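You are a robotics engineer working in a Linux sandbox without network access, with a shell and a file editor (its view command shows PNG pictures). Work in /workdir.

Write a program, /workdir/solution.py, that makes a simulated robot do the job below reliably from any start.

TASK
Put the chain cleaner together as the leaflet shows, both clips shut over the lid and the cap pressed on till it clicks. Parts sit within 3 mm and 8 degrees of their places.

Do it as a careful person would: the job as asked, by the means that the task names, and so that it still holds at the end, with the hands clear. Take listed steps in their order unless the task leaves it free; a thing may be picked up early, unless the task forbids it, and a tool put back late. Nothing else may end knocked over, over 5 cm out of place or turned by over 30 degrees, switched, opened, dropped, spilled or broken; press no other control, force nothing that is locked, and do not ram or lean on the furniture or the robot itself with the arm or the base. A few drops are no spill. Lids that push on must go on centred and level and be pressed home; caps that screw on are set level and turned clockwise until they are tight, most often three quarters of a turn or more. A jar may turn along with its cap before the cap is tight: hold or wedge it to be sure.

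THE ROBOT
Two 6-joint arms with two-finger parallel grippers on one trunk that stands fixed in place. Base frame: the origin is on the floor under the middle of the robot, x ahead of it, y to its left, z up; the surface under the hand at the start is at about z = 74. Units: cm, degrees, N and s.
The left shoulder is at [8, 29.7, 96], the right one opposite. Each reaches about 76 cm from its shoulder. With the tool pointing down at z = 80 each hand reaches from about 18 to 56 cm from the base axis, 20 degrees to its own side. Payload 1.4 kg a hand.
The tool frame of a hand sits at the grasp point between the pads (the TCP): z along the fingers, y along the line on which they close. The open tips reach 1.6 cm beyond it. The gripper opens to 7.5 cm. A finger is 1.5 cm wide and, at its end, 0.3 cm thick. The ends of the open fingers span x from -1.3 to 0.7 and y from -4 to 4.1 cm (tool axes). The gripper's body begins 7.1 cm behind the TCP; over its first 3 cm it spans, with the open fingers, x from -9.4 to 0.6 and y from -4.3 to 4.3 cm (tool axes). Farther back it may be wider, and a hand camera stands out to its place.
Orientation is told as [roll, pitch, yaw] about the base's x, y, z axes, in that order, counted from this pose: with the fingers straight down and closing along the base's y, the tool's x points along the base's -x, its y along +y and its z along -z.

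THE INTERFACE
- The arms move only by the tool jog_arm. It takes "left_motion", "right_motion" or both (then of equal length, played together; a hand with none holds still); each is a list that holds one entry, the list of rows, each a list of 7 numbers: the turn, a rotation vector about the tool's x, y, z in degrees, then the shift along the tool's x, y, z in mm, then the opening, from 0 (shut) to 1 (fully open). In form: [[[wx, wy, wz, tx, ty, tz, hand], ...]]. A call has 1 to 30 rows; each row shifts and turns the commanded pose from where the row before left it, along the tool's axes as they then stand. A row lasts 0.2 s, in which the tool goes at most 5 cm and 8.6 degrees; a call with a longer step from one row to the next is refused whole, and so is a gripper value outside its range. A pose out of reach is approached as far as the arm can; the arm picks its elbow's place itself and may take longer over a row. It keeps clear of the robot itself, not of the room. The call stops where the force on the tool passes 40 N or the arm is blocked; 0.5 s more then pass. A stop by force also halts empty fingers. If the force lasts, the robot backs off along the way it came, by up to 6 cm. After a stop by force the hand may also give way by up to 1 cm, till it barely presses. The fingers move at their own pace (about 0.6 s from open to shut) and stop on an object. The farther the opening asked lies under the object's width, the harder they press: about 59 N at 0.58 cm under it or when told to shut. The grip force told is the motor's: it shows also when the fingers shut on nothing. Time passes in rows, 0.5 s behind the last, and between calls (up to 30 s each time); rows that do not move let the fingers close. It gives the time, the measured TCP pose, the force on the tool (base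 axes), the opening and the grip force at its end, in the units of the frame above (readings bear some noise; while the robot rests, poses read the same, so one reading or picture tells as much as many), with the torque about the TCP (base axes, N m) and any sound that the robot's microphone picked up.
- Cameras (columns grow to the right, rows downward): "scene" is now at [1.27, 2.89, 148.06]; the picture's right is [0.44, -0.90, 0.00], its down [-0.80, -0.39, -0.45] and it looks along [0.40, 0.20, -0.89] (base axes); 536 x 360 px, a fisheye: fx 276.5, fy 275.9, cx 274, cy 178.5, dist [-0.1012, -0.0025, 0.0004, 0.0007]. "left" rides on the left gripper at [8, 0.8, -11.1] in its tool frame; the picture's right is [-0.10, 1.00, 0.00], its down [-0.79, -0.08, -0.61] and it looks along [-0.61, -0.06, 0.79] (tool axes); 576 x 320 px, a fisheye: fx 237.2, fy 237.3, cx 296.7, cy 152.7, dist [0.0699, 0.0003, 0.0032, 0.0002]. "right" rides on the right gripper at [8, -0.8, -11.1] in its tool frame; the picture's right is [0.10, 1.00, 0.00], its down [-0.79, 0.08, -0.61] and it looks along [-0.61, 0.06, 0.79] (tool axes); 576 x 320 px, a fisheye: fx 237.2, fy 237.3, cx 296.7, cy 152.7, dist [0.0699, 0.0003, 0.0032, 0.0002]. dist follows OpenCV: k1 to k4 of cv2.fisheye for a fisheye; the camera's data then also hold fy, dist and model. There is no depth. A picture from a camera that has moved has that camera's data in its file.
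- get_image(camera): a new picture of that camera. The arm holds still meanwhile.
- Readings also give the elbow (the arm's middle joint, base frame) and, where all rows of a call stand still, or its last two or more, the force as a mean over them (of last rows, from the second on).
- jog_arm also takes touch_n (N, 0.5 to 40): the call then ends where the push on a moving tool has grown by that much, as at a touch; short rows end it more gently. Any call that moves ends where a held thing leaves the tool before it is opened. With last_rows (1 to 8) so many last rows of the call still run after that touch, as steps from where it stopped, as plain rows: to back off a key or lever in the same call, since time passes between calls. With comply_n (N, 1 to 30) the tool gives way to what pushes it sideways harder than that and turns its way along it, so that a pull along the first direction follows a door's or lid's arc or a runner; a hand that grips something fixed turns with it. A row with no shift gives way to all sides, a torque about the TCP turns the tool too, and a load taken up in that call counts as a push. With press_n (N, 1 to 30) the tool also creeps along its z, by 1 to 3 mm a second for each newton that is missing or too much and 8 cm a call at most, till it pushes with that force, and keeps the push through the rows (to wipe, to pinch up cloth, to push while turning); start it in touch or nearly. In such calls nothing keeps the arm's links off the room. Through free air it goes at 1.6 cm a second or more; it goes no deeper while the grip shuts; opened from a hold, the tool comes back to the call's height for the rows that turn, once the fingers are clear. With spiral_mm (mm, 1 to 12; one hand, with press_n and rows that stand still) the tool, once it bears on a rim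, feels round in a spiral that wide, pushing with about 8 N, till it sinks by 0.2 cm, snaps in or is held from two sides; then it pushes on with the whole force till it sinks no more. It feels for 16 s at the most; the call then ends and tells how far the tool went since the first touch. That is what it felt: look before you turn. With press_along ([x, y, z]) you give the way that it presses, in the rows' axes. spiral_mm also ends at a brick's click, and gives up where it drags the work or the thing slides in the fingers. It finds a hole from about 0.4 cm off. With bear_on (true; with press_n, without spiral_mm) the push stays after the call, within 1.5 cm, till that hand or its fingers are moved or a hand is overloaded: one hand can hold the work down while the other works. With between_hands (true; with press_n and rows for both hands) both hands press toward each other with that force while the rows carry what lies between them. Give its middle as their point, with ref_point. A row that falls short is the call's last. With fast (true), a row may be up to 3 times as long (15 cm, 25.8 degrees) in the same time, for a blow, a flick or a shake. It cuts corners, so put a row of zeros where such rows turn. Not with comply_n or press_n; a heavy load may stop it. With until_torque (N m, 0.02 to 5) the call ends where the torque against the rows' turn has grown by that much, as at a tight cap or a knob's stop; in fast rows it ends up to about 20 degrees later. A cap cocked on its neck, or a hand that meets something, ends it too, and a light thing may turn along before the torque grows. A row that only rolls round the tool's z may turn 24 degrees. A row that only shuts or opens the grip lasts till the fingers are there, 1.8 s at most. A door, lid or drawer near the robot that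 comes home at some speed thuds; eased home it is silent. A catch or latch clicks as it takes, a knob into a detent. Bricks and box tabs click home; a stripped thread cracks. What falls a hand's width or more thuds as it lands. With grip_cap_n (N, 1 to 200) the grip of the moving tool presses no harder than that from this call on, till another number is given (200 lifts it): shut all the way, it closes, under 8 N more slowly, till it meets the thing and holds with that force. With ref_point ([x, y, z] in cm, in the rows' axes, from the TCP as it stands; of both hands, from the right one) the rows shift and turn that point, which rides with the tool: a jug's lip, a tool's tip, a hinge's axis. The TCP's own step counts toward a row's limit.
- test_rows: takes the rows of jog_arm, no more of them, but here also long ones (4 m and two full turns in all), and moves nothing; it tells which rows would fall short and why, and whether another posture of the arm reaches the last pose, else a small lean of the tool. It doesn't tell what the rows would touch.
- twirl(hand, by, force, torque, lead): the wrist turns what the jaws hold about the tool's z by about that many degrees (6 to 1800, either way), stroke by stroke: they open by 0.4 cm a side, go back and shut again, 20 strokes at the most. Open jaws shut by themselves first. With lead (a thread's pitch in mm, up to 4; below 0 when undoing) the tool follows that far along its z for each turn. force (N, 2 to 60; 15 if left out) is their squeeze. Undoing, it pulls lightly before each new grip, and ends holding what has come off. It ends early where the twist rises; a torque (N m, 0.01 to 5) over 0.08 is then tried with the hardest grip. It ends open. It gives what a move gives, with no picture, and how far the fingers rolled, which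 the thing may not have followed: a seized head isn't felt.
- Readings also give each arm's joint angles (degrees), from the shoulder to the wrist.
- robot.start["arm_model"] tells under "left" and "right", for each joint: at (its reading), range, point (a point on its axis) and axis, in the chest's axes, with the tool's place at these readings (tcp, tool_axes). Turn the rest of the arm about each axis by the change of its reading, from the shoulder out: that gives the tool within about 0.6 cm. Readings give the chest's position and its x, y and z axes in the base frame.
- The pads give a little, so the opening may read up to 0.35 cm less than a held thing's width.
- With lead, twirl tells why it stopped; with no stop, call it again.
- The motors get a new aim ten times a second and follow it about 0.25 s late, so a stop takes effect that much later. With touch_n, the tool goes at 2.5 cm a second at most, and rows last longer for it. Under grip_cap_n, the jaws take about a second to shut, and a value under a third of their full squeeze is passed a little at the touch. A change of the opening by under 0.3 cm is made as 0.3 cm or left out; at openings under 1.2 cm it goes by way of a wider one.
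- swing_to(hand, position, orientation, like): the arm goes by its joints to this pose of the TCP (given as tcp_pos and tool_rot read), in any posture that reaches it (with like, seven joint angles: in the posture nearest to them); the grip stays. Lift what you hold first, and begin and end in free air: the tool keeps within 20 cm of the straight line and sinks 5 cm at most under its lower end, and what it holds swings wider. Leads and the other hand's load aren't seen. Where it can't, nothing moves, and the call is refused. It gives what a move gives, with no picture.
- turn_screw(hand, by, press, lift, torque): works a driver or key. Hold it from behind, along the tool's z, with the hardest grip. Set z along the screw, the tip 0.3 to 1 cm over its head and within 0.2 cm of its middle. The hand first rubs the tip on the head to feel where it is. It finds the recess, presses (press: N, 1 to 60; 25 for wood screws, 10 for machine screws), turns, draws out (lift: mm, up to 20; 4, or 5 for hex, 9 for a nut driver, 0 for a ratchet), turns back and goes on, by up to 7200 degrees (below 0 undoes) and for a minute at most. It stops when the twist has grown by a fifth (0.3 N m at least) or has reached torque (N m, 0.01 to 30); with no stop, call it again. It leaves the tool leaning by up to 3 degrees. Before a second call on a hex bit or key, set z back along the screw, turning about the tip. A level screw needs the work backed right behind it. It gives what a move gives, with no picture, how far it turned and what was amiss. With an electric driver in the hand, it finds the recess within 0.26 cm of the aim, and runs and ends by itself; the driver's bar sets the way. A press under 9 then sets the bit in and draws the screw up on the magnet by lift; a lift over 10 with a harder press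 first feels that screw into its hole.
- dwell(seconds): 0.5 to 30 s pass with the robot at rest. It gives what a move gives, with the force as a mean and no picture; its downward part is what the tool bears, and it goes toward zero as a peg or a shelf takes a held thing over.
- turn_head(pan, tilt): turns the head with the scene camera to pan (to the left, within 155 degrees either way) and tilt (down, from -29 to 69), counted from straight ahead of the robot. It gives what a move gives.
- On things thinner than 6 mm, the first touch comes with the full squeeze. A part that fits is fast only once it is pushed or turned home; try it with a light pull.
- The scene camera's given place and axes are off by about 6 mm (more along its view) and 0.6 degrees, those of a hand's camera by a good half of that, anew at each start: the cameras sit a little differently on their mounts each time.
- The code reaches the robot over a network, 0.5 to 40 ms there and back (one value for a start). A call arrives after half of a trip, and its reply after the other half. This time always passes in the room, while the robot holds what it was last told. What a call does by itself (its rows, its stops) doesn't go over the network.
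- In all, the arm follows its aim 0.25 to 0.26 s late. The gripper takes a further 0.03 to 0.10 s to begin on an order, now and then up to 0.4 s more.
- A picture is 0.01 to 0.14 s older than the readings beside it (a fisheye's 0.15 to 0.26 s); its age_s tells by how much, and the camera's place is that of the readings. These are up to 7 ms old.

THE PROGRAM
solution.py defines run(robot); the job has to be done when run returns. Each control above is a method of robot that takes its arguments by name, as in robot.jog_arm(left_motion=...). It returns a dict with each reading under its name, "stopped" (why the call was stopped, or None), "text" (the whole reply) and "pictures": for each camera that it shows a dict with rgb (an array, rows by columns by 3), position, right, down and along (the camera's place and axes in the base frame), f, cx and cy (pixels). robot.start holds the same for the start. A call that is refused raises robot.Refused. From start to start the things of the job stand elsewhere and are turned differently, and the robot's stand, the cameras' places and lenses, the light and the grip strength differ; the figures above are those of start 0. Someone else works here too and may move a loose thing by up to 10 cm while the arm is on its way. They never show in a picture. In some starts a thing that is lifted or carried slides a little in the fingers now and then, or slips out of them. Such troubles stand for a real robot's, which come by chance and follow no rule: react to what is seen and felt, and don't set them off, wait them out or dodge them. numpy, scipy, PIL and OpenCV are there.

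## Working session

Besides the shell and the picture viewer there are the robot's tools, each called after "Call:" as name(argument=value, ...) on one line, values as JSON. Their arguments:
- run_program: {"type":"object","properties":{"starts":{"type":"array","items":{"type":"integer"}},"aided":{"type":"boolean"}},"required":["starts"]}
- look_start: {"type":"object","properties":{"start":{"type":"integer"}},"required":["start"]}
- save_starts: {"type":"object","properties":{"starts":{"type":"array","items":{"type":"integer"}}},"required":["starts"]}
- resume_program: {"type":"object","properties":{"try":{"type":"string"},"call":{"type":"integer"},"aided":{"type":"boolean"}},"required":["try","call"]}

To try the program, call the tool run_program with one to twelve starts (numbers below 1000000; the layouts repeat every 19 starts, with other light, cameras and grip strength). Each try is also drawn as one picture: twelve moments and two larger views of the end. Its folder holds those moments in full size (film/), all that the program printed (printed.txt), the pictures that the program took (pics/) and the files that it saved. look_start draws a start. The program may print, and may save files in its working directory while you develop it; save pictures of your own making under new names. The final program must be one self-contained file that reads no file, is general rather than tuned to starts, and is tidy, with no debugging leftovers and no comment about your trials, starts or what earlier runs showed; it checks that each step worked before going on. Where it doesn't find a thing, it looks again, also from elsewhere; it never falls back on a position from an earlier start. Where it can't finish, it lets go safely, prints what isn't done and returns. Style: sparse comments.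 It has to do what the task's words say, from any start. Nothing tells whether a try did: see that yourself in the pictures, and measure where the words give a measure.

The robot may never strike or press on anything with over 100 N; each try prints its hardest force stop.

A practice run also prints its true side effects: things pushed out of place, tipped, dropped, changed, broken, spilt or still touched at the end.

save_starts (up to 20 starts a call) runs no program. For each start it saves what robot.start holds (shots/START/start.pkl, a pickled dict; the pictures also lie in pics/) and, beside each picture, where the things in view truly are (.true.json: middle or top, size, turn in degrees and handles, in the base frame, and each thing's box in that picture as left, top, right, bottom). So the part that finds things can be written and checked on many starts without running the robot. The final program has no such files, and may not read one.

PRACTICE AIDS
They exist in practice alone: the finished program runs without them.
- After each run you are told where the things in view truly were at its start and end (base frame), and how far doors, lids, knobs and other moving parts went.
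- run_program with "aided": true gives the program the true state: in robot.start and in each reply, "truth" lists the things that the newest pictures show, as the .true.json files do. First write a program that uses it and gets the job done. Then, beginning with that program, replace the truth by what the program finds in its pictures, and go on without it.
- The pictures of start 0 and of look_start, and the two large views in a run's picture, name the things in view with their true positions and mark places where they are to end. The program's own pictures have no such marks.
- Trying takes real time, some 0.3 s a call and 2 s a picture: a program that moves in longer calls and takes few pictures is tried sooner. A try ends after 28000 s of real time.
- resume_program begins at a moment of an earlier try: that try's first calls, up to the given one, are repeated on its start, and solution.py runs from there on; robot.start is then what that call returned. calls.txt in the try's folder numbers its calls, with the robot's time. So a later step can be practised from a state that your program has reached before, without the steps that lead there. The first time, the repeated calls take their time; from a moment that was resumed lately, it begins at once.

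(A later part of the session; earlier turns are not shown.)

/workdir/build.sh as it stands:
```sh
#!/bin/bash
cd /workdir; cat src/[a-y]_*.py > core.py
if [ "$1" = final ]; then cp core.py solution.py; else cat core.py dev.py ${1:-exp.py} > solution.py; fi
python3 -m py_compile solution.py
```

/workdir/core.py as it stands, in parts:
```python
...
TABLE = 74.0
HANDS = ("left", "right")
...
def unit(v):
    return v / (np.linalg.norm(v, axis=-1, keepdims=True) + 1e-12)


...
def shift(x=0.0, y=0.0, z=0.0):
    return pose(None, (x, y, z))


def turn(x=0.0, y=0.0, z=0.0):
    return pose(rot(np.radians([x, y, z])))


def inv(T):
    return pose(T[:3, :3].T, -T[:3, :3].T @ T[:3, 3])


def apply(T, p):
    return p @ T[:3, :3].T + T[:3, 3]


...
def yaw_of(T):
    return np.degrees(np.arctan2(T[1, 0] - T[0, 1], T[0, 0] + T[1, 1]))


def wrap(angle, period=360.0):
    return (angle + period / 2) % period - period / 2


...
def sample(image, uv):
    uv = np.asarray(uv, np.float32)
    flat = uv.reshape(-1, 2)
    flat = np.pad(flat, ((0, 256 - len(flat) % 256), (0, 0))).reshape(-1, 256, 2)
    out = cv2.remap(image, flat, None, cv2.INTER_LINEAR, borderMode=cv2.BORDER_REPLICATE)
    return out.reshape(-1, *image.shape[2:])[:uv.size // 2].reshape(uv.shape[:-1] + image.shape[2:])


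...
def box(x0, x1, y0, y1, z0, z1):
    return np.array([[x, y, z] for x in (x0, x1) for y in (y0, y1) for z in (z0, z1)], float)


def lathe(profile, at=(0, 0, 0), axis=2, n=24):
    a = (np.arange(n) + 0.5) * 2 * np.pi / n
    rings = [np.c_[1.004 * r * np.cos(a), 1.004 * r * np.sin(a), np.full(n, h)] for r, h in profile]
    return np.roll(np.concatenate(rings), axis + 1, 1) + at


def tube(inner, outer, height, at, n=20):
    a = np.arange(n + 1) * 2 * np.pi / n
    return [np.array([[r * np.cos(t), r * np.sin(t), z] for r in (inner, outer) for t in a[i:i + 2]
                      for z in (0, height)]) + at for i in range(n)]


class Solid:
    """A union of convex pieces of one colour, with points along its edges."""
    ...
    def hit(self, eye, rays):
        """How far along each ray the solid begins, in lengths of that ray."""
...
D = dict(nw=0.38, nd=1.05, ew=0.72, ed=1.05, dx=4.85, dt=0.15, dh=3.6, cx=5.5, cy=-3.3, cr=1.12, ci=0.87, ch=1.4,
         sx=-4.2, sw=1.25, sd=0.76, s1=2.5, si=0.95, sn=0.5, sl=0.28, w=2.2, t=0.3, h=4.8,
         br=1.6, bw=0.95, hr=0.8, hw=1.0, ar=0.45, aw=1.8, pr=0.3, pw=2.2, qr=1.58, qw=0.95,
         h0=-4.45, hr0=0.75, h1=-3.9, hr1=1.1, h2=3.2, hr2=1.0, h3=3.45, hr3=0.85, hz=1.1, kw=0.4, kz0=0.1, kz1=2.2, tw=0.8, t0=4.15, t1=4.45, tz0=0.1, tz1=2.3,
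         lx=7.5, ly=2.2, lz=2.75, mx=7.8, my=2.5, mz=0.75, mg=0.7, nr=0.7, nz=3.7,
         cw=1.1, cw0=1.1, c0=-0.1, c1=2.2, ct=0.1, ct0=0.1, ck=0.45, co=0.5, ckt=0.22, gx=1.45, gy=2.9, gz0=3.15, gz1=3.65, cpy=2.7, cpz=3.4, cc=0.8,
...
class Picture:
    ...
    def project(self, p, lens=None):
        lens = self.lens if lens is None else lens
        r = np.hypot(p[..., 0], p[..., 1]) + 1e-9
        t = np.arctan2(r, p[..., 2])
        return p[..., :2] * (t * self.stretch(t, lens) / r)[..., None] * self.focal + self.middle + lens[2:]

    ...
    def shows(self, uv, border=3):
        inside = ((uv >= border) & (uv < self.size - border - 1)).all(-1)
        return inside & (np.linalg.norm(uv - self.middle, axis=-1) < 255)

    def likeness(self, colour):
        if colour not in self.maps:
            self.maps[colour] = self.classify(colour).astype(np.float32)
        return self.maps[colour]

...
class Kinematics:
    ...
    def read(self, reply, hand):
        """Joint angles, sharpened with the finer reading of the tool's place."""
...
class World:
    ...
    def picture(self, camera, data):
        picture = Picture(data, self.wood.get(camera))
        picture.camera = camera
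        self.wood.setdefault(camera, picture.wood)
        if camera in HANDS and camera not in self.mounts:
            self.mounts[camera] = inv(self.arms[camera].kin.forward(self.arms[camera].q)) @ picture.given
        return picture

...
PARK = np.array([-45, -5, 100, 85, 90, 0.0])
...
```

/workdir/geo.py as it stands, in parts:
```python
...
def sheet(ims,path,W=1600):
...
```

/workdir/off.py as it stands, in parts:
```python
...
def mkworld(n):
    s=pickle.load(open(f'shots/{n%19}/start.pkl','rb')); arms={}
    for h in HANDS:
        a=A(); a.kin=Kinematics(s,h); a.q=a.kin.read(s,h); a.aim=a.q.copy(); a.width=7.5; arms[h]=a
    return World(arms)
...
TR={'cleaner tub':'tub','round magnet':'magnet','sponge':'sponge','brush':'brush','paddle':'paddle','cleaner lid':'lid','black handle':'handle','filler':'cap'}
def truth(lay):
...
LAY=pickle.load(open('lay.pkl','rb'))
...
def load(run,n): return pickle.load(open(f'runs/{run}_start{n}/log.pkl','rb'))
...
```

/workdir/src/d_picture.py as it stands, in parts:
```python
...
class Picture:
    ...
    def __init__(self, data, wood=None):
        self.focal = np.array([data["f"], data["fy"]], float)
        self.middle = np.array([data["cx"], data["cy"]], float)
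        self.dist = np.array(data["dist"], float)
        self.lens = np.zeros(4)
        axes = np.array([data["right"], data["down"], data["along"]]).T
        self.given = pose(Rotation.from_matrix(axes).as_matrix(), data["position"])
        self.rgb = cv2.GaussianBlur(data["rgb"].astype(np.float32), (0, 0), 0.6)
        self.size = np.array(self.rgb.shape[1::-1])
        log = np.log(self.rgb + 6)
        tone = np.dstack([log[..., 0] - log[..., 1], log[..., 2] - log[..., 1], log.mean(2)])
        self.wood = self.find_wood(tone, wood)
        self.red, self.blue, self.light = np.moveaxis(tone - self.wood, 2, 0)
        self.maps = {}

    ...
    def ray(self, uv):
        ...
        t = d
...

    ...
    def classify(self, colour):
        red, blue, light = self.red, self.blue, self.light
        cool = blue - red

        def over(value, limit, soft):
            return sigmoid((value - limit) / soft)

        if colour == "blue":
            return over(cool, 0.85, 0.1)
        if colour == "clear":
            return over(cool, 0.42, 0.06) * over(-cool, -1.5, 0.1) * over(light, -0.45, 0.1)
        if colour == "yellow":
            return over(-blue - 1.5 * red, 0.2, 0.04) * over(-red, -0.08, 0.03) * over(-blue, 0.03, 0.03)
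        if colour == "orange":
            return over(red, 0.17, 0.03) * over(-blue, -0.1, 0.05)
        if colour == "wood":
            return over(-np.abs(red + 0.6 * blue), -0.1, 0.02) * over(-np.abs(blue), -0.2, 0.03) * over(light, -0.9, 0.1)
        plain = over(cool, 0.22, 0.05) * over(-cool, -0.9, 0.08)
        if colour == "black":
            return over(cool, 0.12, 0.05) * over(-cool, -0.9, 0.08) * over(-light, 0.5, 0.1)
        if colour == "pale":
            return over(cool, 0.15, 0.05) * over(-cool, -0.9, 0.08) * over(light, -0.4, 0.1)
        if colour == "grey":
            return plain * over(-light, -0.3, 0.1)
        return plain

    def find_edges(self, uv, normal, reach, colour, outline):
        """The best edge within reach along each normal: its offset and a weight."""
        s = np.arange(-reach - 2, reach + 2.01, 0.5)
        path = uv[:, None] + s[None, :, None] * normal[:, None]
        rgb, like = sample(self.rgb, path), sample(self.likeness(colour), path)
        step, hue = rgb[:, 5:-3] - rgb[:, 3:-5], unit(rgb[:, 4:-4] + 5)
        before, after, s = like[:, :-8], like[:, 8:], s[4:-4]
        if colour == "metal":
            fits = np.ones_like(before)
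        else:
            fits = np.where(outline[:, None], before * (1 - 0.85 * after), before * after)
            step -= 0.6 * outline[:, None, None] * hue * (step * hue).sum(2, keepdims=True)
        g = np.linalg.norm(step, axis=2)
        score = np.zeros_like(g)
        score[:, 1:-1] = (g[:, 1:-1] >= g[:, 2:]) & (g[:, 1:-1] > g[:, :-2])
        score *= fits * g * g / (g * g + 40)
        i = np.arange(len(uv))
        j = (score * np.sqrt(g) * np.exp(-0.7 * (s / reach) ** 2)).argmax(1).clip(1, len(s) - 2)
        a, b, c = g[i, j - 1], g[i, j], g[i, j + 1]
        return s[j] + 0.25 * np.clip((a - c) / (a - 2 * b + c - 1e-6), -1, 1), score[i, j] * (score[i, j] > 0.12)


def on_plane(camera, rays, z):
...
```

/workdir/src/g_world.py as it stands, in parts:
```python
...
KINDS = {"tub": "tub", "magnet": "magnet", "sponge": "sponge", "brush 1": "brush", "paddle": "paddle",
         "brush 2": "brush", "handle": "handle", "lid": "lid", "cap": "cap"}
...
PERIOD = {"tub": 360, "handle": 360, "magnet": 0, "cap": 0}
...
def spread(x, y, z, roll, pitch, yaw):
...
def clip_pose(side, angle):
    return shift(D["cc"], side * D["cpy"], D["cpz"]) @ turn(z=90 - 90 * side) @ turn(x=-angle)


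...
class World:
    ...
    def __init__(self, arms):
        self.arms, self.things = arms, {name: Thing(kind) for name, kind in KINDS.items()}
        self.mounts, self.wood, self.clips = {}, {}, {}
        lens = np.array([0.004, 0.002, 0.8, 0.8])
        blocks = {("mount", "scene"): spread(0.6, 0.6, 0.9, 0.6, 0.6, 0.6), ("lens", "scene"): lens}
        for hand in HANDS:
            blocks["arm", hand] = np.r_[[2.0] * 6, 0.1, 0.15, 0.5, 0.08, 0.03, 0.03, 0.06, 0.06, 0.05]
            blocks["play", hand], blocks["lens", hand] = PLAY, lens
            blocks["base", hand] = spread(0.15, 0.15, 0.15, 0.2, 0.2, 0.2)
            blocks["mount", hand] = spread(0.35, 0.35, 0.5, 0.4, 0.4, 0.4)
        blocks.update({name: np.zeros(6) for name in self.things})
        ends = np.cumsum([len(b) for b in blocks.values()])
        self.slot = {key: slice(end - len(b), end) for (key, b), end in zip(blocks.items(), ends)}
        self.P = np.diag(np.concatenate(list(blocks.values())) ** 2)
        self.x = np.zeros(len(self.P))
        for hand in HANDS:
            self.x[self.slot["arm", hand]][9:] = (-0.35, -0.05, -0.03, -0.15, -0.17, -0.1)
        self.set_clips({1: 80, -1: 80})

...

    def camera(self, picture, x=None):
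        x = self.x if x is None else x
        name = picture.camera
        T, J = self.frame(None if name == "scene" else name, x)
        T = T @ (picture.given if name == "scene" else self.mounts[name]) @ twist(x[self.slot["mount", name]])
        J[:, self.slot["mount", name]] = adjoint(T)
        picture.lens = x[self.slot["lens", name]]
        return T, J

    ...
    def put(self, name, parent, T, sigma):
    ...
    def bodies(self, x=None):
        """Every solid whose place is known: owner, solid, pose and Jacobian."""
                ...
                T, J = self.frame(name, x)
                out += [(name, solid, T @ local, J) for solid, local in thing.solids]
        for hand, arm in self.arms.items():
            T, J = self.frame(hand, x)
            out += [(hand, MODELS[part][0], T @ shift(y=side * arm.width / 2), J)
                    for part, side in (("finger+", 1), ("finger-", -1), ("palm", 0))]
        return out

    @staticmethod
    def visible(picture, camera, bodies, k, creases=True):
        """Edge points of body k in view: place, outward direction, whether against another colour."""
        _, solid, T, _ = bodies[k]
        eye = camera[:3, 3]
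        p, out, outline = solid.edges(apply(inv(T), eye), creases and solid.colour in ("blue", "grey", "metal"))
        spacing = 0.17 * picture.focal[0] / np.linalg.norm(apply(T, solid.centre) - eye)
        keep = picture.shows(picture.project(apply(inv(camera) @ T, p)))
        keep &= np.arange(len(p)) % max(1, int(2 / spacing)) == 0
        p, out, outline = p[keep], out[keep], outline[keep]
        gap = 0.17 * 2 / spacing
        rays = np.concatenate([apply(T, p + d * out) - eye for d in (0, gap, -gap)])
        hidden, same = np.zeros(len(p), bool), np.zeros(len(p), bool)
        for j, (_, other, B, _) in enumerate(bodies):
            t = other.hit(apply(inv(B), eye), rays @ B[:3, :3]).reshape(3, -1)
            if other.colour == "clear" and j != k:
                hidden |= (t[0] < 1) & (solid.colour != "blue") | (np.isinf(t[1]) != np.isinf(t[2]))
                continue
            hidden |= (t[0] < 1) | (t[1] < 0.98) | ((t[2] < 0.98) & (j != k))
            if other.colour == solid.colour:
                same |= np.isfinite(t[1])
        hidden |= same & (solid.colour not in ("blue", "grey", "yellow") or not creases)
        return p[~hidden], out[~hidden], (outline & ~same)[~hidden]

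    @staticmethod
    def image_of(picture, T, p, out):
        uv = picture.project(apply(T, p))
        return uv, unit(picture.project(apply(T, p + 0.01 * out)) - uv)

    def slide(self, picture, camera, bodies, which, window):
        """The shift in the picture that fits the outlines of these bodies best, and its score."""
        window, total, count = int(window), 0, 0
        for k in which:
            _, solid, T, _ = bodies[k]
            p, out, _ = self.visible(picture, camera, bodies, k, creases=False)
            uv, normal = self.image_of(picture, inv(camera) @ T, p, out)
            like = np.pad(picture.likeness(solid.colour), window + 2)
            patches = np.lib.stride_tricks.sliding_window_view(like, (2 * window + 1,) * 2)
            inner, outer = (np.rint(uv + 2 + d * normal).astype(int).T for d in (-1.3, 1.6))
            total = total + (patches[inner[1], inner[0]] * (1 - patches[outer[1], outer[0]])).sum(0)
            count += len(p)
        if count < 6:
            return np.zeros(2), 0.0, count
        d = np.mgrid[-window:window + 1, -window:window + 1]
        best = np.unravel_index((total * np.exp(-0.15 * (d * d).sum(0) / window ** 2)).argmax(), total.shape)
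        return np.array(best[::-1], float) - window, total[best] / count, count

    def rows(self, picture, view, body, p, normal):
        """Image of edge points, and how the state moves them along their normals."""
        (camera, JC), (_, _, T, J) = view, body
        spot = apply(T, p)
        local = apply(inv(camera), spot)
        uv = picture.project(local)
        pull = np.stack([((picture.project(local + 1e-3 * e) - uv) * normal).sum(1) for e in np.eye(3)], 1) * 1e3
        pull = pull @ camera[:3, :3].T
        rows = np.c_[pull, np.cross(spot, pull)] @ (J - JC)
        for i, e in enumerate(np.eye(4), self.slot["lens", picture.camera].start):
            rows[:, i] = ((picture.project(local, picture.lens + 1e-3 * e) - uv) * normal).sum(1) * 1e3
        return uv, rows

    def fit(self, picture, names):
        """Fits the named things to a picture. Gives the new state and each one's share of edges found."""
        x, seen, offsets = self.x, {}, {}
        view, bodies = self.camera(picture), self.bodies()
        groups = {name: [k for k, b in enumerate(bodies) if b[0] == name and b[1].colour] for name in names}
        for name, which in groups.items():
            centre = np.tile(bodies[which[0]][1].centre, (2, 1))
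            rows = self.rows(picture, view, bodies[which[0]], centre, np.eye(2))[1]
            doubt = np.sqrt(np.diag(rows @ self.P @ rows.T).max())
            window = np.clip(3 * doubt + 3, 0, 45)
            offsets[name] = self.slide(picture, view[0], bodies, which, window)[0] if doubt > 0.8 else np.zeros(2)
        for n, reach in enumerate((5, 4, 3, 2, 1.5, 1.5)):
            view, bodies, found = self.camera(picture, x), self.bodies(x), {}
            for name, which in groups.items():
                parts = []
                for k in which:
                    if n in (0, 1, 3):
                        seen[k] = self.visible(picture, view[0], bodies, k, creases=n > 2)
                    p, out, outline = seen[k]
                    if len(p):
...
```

View /workdir/tmp/m.png

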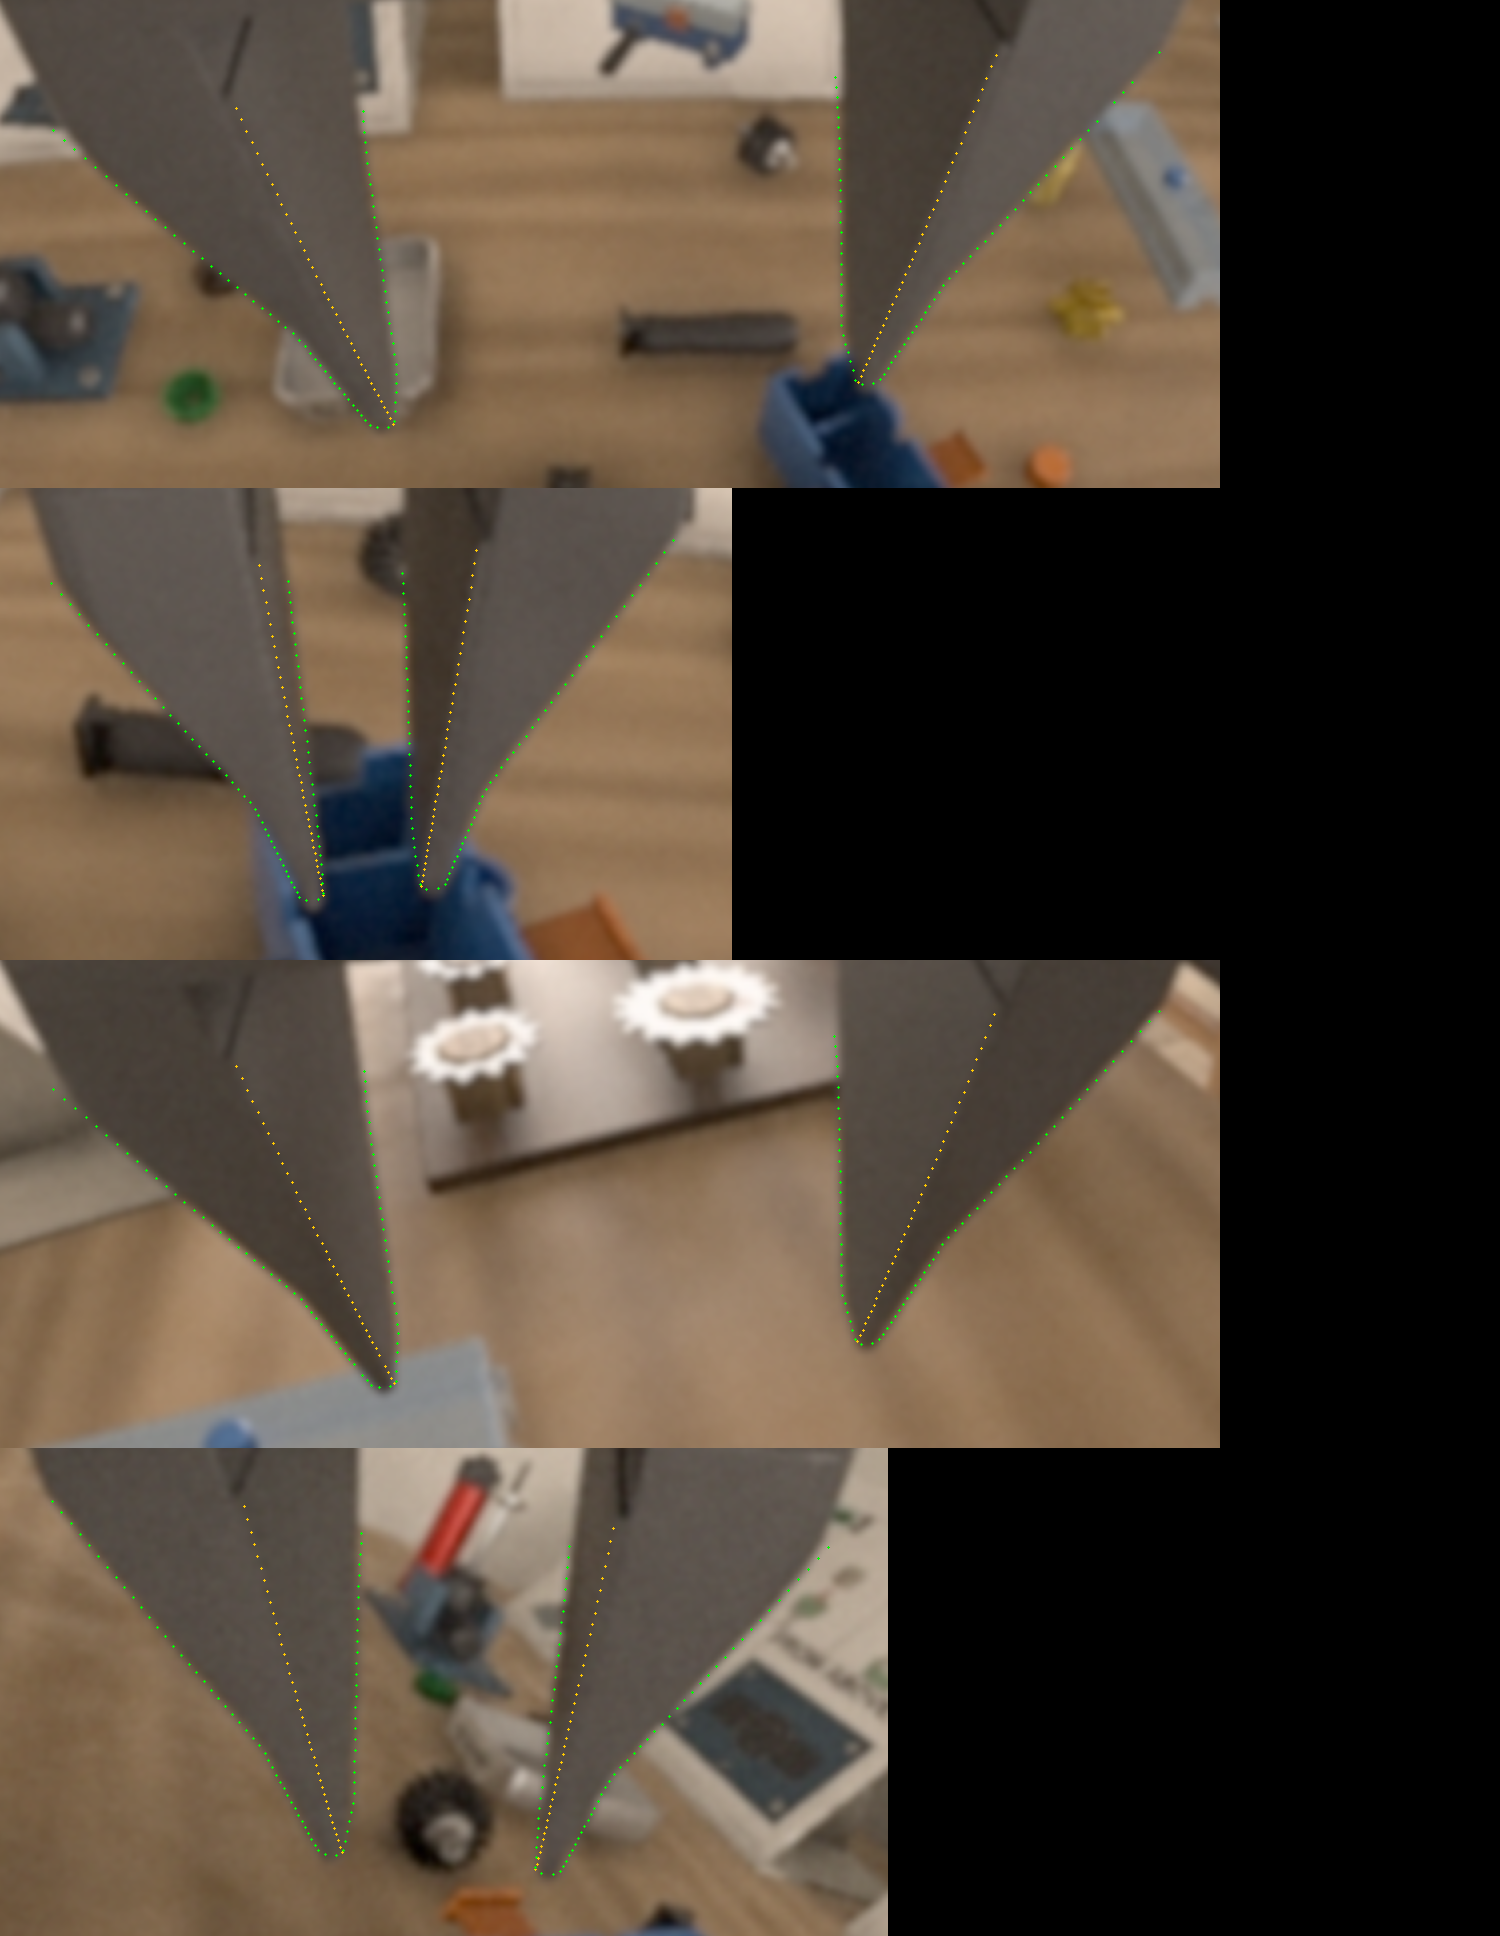

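```bash
cd /workdir && cp src/c_models.py tmp/c_models_dev.py && cat > src/c_models.py <<'E'


# The tub's x points to the sponge's end; the cup and the handle's slot are on its -y wall.
RIM = 4.8
NOTCHES = (-5.0, -1.1, 2.8)
CUP = (5.5, -3.27)
SLOT = -4.2
HINGE = (0.8, 2.7, 3.4)


def tub_model():
    pieces = [box(-7.5, 7.5, -2.2, 2.2, 0, 0.3), box(4.68, 5.02, -2.1, 2.1, 0, 3.6)] + tube(0.87, 1.16, 1.33, (*CUP, 0))
    xs = [-7.5] + [x + s * 0.37 for x in NOTCHES for s in (-1, 1)] + [7.5]
    for s in (-1, 1):
        pieces += [box(-7.5, 7.5, s * 1.9, s * 2.2, 0, 3.8), box(s * 7.2, s * 7.5, -2.2, 2.2, 0, 3.71),
                   box(SLOT + s * 0.95, SLOT + s * 1.25, -2.98, -2.1, 0, 2.52),
                   box(SLOT + s * 0.5, SLOT + s * 1.25, -2.98, -2.7, 0, 2.52)]
        pieces += [box(xs[i], xs[i + 1], s * 1.9, s * 2.2, 3.7, RIM) for i in (0, 2, 4, 6)]
        for k in (-1, 1):
            pieces += [box(s * 7.2, s * 7.5, k * 0.74, k * 2.2, 3.6, RIM),
                       box(HINGE[0] + s * 1.17, HINGE[0] + s * 1.44, k * 2.1, k * 2.82, 3.15, 3.6)]
    return [Solid("blue", pieces)]


def finger_model(side):
    def plate(*outline):
        return np.array([[x, side * y, z] for x, z in outline
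                         for y in (np.interp(z, (-5.5, 1.6), (0.34, -0.03)), np.interp(z, (-5.5, -1, 1.6), (2.62, 0.79, 0.33)))])

    pieces = [plate((0.55, 1.6), (-0.53, 1.6), (-3.09, -1), (0.575, -1)), plate((0.575, -1), (-3.09, -1), (-9.4, -5.5), (0.62, -5.5)),
              plate((-5, -2), (-9.6, -3.8), (-9.6, -5.5), (-5, -5.5)), box(-9.6, 0.6, side * 0.34, side * 2.62, -7, -5.5)]
    return [Solid("grey", pieces, keep=lambda p: (p[:, 2] > -5.2) & (p[:, 0] > -3.7))]


def drum(radius, half):
    return lathe([(radius, -half), (radius, half)], axis=1, n=24 if radius > 1 else 16)


AXLE = [drum(0.44, 1.85), drum(0.29, 2.17)]
MODELS = {
    "tub": tub_model(),
    "clip": [Solid("orange", [box(-1.17, 1.17, -0.17, 0.12, -0.16, 2.26), box(-1.17, 1.17, -0.49, 0.6, 2.0, 2.26)])],
    "brush": [Solid("black", [drum(1.64, 0.88)]), Solid("pale", AXLE + [drum(0.75, 0.98)])],
    "paddle": [Solid("yellow", AXLE + [drum(1.64, 0.89)])],
    "sponge": [Solid("yellow", [box(-0.94, 0.94, -1.76, 1.76, 0.03, 5.34)])],
    "magnet": [Solid("metal", [lathe([(0.78, 0.02), (0.78, 2.17)])])],
    "cap": [Solid("orange", [lathe([(1.06, 0), (1.06, 1.15), (1.0, 1.26)])])],
    "handle": [Solid("black", [lathe([(0.79, -4.45), (1.11, -3.86), (1.0, 3.27), (0.76, 3.56)], (0, 0, 1.1), 1),
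                               box(-0.43, 0.43, 3.3, 4.2, 0.13, 2.16), box(-0.85, 0.85, 4.13, 4.46, 0.13, 2.26)])],
    "lid": [Solid("clear", [box(-7.8, 7.8, s * 0.7, s * 2.48, 0, 1.08) for s in (-1, 1)] + [box(-7.5, 7.5, -2.19, 2.19, 0.9, 2.81)]),
            Solid("blue", [lathe([(0.65, 2.8), (0.65, 3.66)])])],
    "finger+": finger_model(1),
    "finger-": finger_model(-1),
    "palm": [Solid(None, [box(-9.6, 0.9, -4.5, 4.5, -9, -6), lathe([(3.2, -9), (3.2, -24)], (-4.4, 0, 0), n=10)])],
}
E
python3 - <<'E'
s=open('src/g_world.py').read()
s=s.replace('''shift(D["cc"], side * D["cpy"], D["cpz"])''','''shift(HINGE[0], side * HINGE[1], HINGE[2])''')
s=s.replace("spread(0.15, 0.15, 0.15, 0.2, 0.2, 0.2)","spread(0.3, 0.3, 0.3, 0.4, 0.6, 0.2)").replace("[0.004, 0.002, 0.8, 0.8]","[0.004, 0.002, 0.6, 0.6]")
open('src/g_world.py','w').write(s)
s=open('src/d_picture.py').read()
s=s.replace('''np.array([data["cx"], data["cy"]], float)''','''np.array([data["cx"], data["cy"]], float) - 0.5''')
open('src/d_picture.py','w').write(s)
E
./build.sh; cat > t14.py <<'E'
from off import *
import glob
names={}
for n,l in enumerate(LAY if isinstance(LAY,list) else LAY.values()):
    for t in l:
        if not any(k in t['name'] for k in TR): names.setdefault(t['name'],[]).append((t['size'],t['foot_top_z']))
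for k,v in names.items(): print(k,len(v),v[0])
for r in ('006','007'):
    for d in sorted(glob.glob(f'runs/{r}_*'))[:1]:
        for e in pickle.load(open(d+'/log.pkl','rb')):
            if e[0]=='pic': print(d,e[1],np.round(e[2]['along'],2))
print([d[5:] for d in sorted(glob.glob('runs/00[67]_*'))])
E
python3 t14.py
```

```text
Traceback (most recent call last):
  File "/workdir/t14.py", line 6, in <module>
    if not any(k in t['name'] for k in TR): names.setdefault(t['name'],[]).append((t['size'],t['foot_top_z']))
                                                                                   ~^^^^^^^^
KeyError: 'size'
```

```bash
cd /workdir && sed -i "s/(t\['size'\],t\['foot_top_z'\])/(t.get('size'),t.get('foot_top_z'),np.round(t.get('centre',t.get('top',0))))/" t14.py && python3 t14.py | cut -c1-260
```

```text
seventeen tooth sprocket 15 ([7.1, 7.1, 0.2], [77.6, 77.8], array([ 23., -46.,  78.]))
nineteen tooth sprocket 14 ([7.9, 7.9, 0.2], [77.6, 77.8], array([ 24., -36.,  78.]))
blue spacer 40 ([4.1, 4.1, 0.3], [77.0, 77.3], array([ 22., -56.,  77.]))
fourteen tooth sprocket 15 ([5.9, 5.9, 0.2], [77.6, 77.8], array([ 34., -45.,  78.]))
fifteen tooth sprocket 9 ([6.3, 6.3, 0.2], [77.6, 77.8], array([ 34., -34.,  78.]))
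new seal 4 ([2.9, 2.9, 1.0], [74.0, 75.0], array([17., 45., 74.]))
scrap tray 4 ([7.5, 10.0, 2.2], [74.0, 76.2], array([26., 41., 75.]))
worn seal 4 ([2.9, 2.9, 1.0], [74.0, 75.0], array([23., 50., 74.]))
leaflet 5 ([42.0, 19.3, 26.5], [74.0, 100.5], array([30., 73., 87.]))
spacer board 9 ([18.0, 18.0, 3.4], [74.0, 77.3], array([ 34., -57.,  76.]))
twenty-one tooth sprocket 3 ([8.7, 8.7, 0.2], [77.6, 77.8], array([ 34., -25.,  78.]))
front orange clip 2 (None, None, array([53., 29., 78.]))
back orange clip 1 (None, None, array([49., 22., 78.]))
sixteen tooth sprocket 1 ([6.7, 6.7, 0.2], [77.6, 77.8], array([ 35., -39.,  78.]))
sprocket board 1 ([29.0, 28.0, 4.0], [74.0, 77.9], array([ 34., -50.,  76.]))
runs/006_start0 scene [ 0.52  0.09 -0.85]
runs/006_start0 scene [ 0.47  0.33 -0.82]
runs/006_start0 scene [ 0.55 -0.15 -0.82]
runs/006_start0 scene [ 0.75  0.13 -0.64]
runs/007_start10 scene [ 0.52  0.09 -0.85]
runs/007_start10 scene [ 0.47  0.33 -0.82]
runs/007_start10 scene [ 0.55 -0.15 -0.82]
runs/007_start10 scene [ 0.75  0.13 -0.64]
['006_start0', '006_start1', '006_start2', '006_start3', '006_start4', '006_start5', '006_start6', '006_start7', '006_start8', '006_start9', '007_start10', '007_start11', '007_start12', '007_start13', '007_start14', '007_start15', '007_start16', '007_start17',
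```

```bash
cd /workdir && cat >> off.py <<'E'
def survey(n):
    return [e for e in pickle.load(open(f"runs/{'006' if n<10 else '007'}_start{n}/log.pkl",'rb')) if e[0]=='pic']
E
cat > t15.py <<'E'
from off import *
ims=[]
for n in (1,10,5):
    w=mkworld(n); E=survey(n)
    pic=w.picture('scene',E[0][2])
    g=np.mgrid[90:5:-0.25,70:-50:-0.25]; P=np.dstack([g[0],g[1],0*g[0]+74]); uv=pic.project(apply(inv(pic.given),P))
    im=sample(pic.rgb,uv)*pic.shows(uv)[...,None]
    m=np.dstack([sample(pic.likeness('wood'),uv)*255]*3)
    l=np.dstack([sample(pic.light,uv)*200+128,sample(pic.red,uv)*1000+128,sample(pic.blue,uv)*700+128])
    ims+=[(255*(im[...,::-1]/255)**.7).astype(np.uint8),m.astype(np.uint8),l.clip(0,255).astype(np.uint8)]
sheet(ims,'tmp/m.png',1440)
E
python3 t15.py
```

```text
(no output)
```

View /workdir/tmp/m.png

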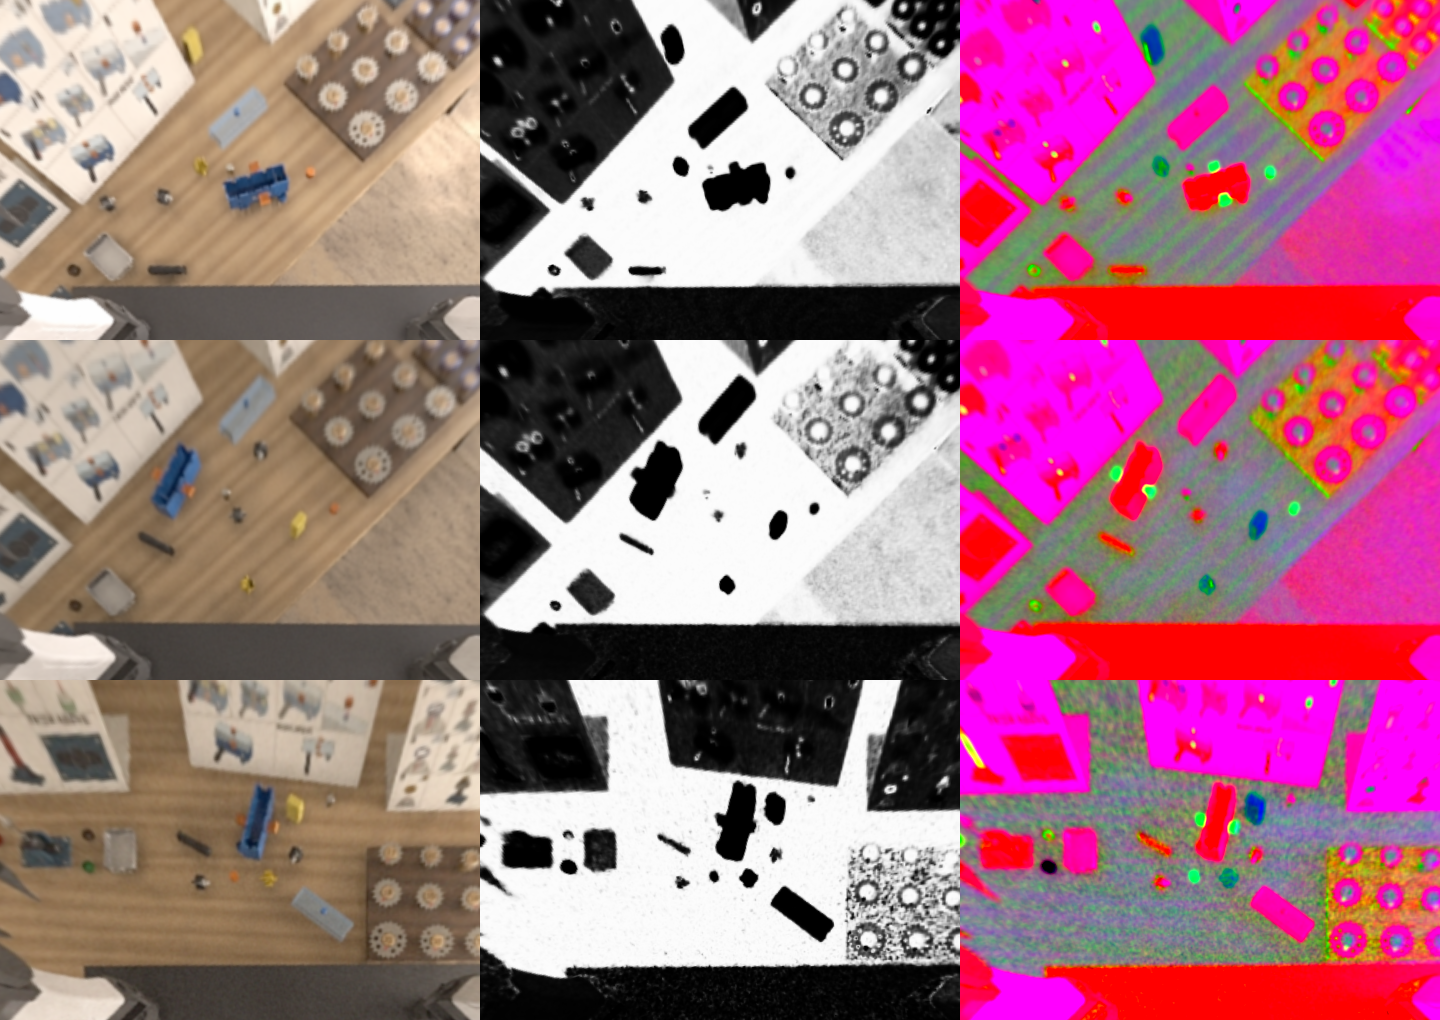

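```bash
cd /workdir && python3 - <<'E'
s=open('src/c_models.py').read()
s=s.replace('''[Solid("metal", [lathe([(0.78, 0.02), (0.78, 2.17)])])]''','''[Solid("steel", [lathe([(0.79, 2.05), (0.72, 2.19)])]), Solid("mirror", [lathe([(0.78, 0.02), (0.78, 2.05)])])]''')
open('src/c_models.py','w').write(s)
s=open('src/d_picture.py').read()
a=s.index('        if colour == "wood":'); b=s.index('    def find_edges')
s=s[:a]+'''        if colour == "wood":
            return over(-np.abs(red + 0.6 * blue), -0.1, 0.02) * over(-np.abs(blue), -0.2, 0.03) * over(light, -0.9, 0.1)
        if colour == "table":
            red, blue = (cv2.GaussianBlur(m, (0, 0), 1.2) for m in (red, blue))
            return over(-np.abs(red + 0.3 * blue), -0.045, 0.008) * over(-np.abs(blue + 0.02), -0.09, 0.01)
        if colour in ("steel", "mirror"):
            near = [cv2.medianBlur(np.uint8(np.clip(128 + 100 * m, 0, 255)), 31) / 100 - 1.28 for m in (cool, light)]
            if colour == "steel":
                return over(cool - np.minimum(near[0], 0.08), 0.13, 0.03) * over(-cool, -0.95, 0.08) * over(light, -0.8, 0.1)
            return np.maximum(over(near[1] - light, 0.1, 0.04), over(cool, 0.15, 0.04)) * over(-np.abs(cool), -0.8, 0.08)
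        neutral = over(cool, 0.13, 0.05) * over(-cool, -0.9, 0.08)
        if colour == "black":
            return neutral * over(-light, 0.35, 0.1)
        if colour == "pale":
            return neutral * over(light, -0.55, 0.1)
        if colour == "paper":
            return over(cool, 0.25, 0.05) * over(light, 0.3, 0.05)
        return neutral * over(cool, 0.22, 0.05) * over(-light, -0.3, 0.1)

'''+s[b:]
s=s.replace('''if colour == "metal":''','''if colour == "mirror":''')
open('src/d_picture.py','w').write(s)
s=open('src/g_world.py').read()
s=s.replace('''("blue", "grey", "metal")''','''("blue", "grey")''')
a=s.index('    def slide('); b=s.index('    def rows(')
s=s[:a]+'''    @staticmethod
    def match(picture, camera, mine, others, window, on_wood=False):
        """Slides the silhouette of some bodies over the colours. Gives score, shift and share in view."""
        corners = np.concatenate([picture.project(apply(inv(camera) @ T, solid.corners)) for _, solid, T, _ in mine])
        low, high = corners.min(0), corners.max(0)
        if (high < 0).any() or (low > picture.size).any() or (high - low).max() > 600:
            return 0.0, np.zeros(2), 0.0
        step = max(0.7, np.sqrt(np.prod(high - low + 1) / 1100))
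        n = int(np.ceil(window / step))
        wide = np.dstack(np.meshgrid(*[np.arange(a - (n + 4) * step, b + (n + 5) * step, step) for a, b in zip(low, high)]))
        grid = wide[n:len(wide) - n, n:wide.shape[1] - n]
        rays = picture.ray(grid.reshape(-1, 2)) @ camera[:3, :3].T
        depth = np.array([solid.hit(apply(inv(T), camera[:3, 3]), rays @ T[:3, :3]) for _, solid, T, _ in mine + others])
        depth = depth.reshape(-1, *grid.shape[:2])
        whole, shown = np.isfinite(depth[:len(mine)]).any(0), picture.shows(grid)
        inside = [whole & shown & (depth.argmin(0) == k) for k in range(len(mine))]
        ring = ndimage.binary_dilation(whole, iterations=4) & ~ndimage.binary_dilation(whole) & shown
        for (_, solid, _, _), d in zip(others, depth[len(mine):]):
            if on_wood or solid.colour in (None, mine[0][1].colour):
                ring &= np.isinf(d)
        if np.sum(inside) < 8:
            return 0.0, np.zeros(2), 0.0

        def total(colour, mask):
            return cv2.matchTemplate(sample(picture.likeness(colour), wide), np.float32(mask), cv2.TM_CCORR)

        fill = sum(total(b[1].colour, mask) for b, mask in zip(mine, inside)) / np.sum(inside)
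        around = total("wood" if on_wood else mine[0][1].colour, ring) / max(ring.sum(), 1)
        score = fill * (around if on_wood else 1 - around)
        d = np.mgrid[-n:n + 1, -n:n + 1]
        best = np.unravel_index((score * np.exp(-0.04 * (d * d).sum(0) / (n * n + 1))).argmax(), score.shape)
        return float(score[best]), (np.array(best[::-1]) - n) * step, np.sum(inside) / whole.sum()

'''+s[b:]
s=s.replace('''            window = np.clip(3 * doubt + 3, 0, 45)
            offsets[name] = self.slide(picture, view[0], bodies, which, window)[0] if doubt > 0.8 else np.zeros(2)
''','''            offsets[name] = np.zeros(2)
            if doubt > 1.5:
                others = [b for b in bodies if b[0] != name and b[1].colour != "clear"]
                offsets[name] = self.match(picture, view[0], [bodies[k] for k in which], others, min(3 * doubt + 2, 45))[1]
''')
open('src/g_world.py','w').write(s)
E
cat > src/i_find.py <<'E'


# ---------------------------------------------------------------- finding things

CELLS = np.moveaxis(np.mgrid[10:90.0, -50:70.0], 0, 2)
CELLS = np.dstack([CELLS, np.full(CELLS.shape[:2], TABLE)])


def in_reach(p):
    return (p[..., 0] > 17) & (p[..., 0] < 84) & (p[..., 1] > -38) & (p[..., 1] < 58)


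class Finder:
    """Searches pictures for the things, and maps what else stands on the table."""

    def __init__(self, world):
        self.world = world
        self.bare = np.zeros(CELLS.shape[:2], bool)
        self.seen, self.paper = self.bare.copy(), self.bare.copy()
        self.heights = np.zeros(self.bare.shape)

    def map(self, picture):
        camera = self.world.camera(picture)[0]
        uv = picture.project(apply(inv(camera), CELLS))
        rays = (CELLS - camera[:3, 3]).reshape(-1, 3)
        free = picture.shows(uv, 6) & (unit(CELLS - camera[:3, 3])[..., 2] < -0.5)
        for _, solid, T, _ in self.world.bodies():
            hidden = np.isfinite(solid.hit(apply(inv(T), camera[:3, 3]), rays @ T[:3, :3]))
            free &= ~ndimage.binary_dilation(hidden.reshape(free.shape), np.ones((3, 3)), 2)
        self.seen |= free
        self.bare |= free & (sample(picture.likeness("table"), uv) > 0.5)
        self.paper |= free & (sample(picture.likeness("paper"), uv) > 0.5)
        clutter = ndimage.binary_opening(self.seen & ~self.bare, np.ones((2, 2)))
        sheets, n = ndimage.label(ndimage.binary_closing(self.paper & ~self.bare, iterations=3) & clutter)
        large = np.bincount(sheets.ravel())[sheets] * (sheets > 0) > 130
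        tall = ndimage.binary_dilation(ndimage.binary_fill_holes(large), iterations=3, mask=clutter)
        self.heights = np.where(tall, 28.0, 4.2 * clutter)

    @staticmethod
    def cell(p):
        i = np.clip(np.rint(p[..., :2] - CELLS[0, 0, :2]).astype(int), 0, np.array(CELLS.shape[:2]) - 1)
        return i[..., 0], i[..., 1]

    def seeds(self, picture, camera, thing, rest, others, count):
        """Places on the table where a patch of the thing's colour lies."""
        solid = thing.solids[0][0]
        centre = apply(rest, solid.centre)
        uv = np.moveaxis(np.mgrid[:picture.size[1], :picture.size[0]][::-1], 0, 2)[::2, ::2]
        spots = on_plane(camera, picture.ray(uv), TABLE + centre[2])
        usable = in_reach(spots) & picture.shows(uv)
        if not usable.any():
            return []
        size = min(solid.radius, 0.4 * solid.radius + 0.6) * picture.focal[0] / (camera[2, 3] - TABLE) / 1.3
        like, wood = picture.likeness(solid.colour), picture.likeness("wood")
        response = cv2.GaussianBlur(like, (0, 0), 0.5 * size) * cv2.GaussianBlur(wood, (0, 0), 2 * size + 1)
        response = response[::2, ::2] * usable
        peaks = (response == ndimage.maximum_filter(response, 2 * int(0.6 * size + 1) + 1)) & (response > 0.05)
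        spots = spots[peaks][np.argsort(-response[peaks])]
        for _, other, T, _ in others:
            spots = spots[~(other.hit(apply(inv(T), camera[:3, 3]), (spots - camera[:3, 3]) @ T[:3, :3]) < 1.1)]
        return spots[:count]

    def rate(self, picture, camera, thing, T, others, window):
        """Score of a pose on the table, and the pose slid to where it fits best."""
        mine = [(None, solid, T @ local, None) for solid, local in thing.solids]
        centre = apply(T, mine[0][1].centre)
        scale = picture.focal[0] / np.linalg.norm(centre - camera[:3, 3])
        score, offset, share = self.world.match(picture, camera, mine, others, window * scale, on_wood=True)
        moved = on_plane(camera, picture.ray(picture.project(apply(inv(camera), centre)) + offset), centre[2])
        return score * min(1.0, 0.3 + share), shift(*(moved - centre)) @ T

    def settle(self, picture, camera, thing, T, others, period, window):
        """The best turn and shift of a pose on the table."""
        def turned(T, angle):
            return shift(*T[:3, 3]) @ turn(z=angle) @ shift(*-T[:3, 3]) @ T

        tries = [self.rate(picture, camera, thing, turned(T, a), others, window) for a in np.arange(0, max(min(period, 180), 1), 22.5)]
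        best = max(tries, key=lambda t: t[0])
        if best[0] < 0.15:
            return best
        tries = []
        for flip in (0, 180) if period == 360 else (0,):
            here = self.rate(picture, camera, thing, turned(best[1], flip), others, 1.0)
            for angle in (10, 5, 2.5) if period else ():
                here = max([here] + [self.rate(picture, camera, thing, turned(here[1], a), others, 0.5)
                                     for a in (-angle, angle)], key=lambda t: t[0])
            tries.append(here)
        return max(tries, key=lambda t: t[0])

    def search(self, picture, name, count=5):
        """Poses on the table at which the picture may show the thing, best first."""
        thing, camera = self.world.things[name], self.world.camera(picture)[0]
        others = [b for b in self.world.bodies() if b[0] != name and self.world.root(b[0]) != name]
        found = []
        rest, period = shift(z=thing.rest), PERIOD.get(thing.kind, 180)
        for spot in self.seeds(picture, camera, thing, rest, others, count):
            if all(np.linalg.norm(spot[:2] - T[:2, 3]) > 0.8 * thing.solids[0][0].radius for _, T in found):
                found.append(self.settle(picture, camera, thing, shift(*spot[:2], TABLE) @ rest, others, period,
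                                         0.4 + 0.5 * thing.solids[0][0].radius))
        return sorted(found, key=lambda t: -t[0])
E
python3 - <<'E'
s=open('/workdir/src/g_world.py').read()
s=s.replace('''    def camera(self, picture''','''    def root(self, name):
        """The hand or the loose thing that a thing rides with."""
        while name in self.things and self.things[name].parent is not None:
            name = self.things[name].parent
        return name

    def camera(self, picture''')
open('/workdir/src/g_world.py','w').write(s)
E
./build.sh; cat > t16.py <<'E'
from off import *
ims=[]
for n in map(int,sys.argv[1:] or range(19)):
    w=mkworld(n); E=survey(n); f=Finder(w); tr=truth(LAY[n]); t0=time.time()
    for h in HANDS: w.arms[h].q=PARK.copy(); w.arms[h].aim=PARK.copy()
    pic=w.picture('scene',E[0][2]); line=f'{n}:'
    for name in ('tub','lid','sponge','paddle','handle','cap','brush 1','brush 2','magnet'):
        c=f.search(pic,name)
        cand=[k for k in tr if KINDS[k]==KINDS[name]]
        d=[min(np.linalg.norm(T[:2,3]-tr[k][:2,3]) for k in cand) for s,T in c]
        good=[i for i,x in enumerate(d) if x<2.5]; bad=[c[i][0] for i,x in enumerate(d) if x>=2.5]
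        if good:
            s,T=c[good[0]]; k=min(cand,key=lambda k:np.linalg.norm(T[:2,3]-tr[k][:2,3])); p=PERIOD.get(KINDS[name],180)
            e=wrap(yaw_of(T)-yaw_of(tr[k]),p) if p else 0
            line+=f" {name[:3]} {s*100:.0f}/{max(bad,default=0)*100:.0f}"+(f"({e:.0f}°)" if abs(e)>8 else '')+('!' if good[0] else '')
            w.put(name,None,T,spread(.3,.3,0,0,0,5))
        else: line+=f" {name[:3]} MISS/{max(bad,default=0)*100:.0f}"
    for e in E[:3]: f.map(w.picture('scene',e[2]))
    print(line,round(time.time()-t0),flush=True)
    im=np.dstack([f.bare*120,(f.heights>0)*120,(f.heights>10)*255]).astype(np.uint8)
    for k,T in tr.items(): im[f.cell(T[:3,3])]=255
    ims.append(cv2.resize(im[::-1,::-1],None,fx=2.5,fy=2.5,interpolation=0))
sheet(ims,'tmp/m.png',1500)
E
export OMP_NUM_THREADS=1 OPENBLAS_NUM_THREADS=1; python3 t16.py
```

```text
0: tub 79/21 lid 93/34 spo 61/66(-56°)! pad 74/75(52°)! han 61/50(179°) cap 82/0 bru 48/45 bru MISS/45 mag 85/80 2
1: tub 79/9 lid 85/35 spo 70/55(-19°) pad 72/0(8°) han 71/43 cap 79/7 bru 67/38(17°) bru 63/38(10°) mag 90/76 2Traceback (most recent call last):
  File "/workdir/t16.py", line 10, in <module>
    d=[min(np.linalg.norm(T[:2,3]-tr[k][:2,3]) for k in cand) for s,T in c]
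       ~~~^^^^^^^^^^^^^^^^^^^^^^^^^^^^^^^^^^^^^^^^^^^^^^^^^^^
ValueError: min() iterable argument is empty
```

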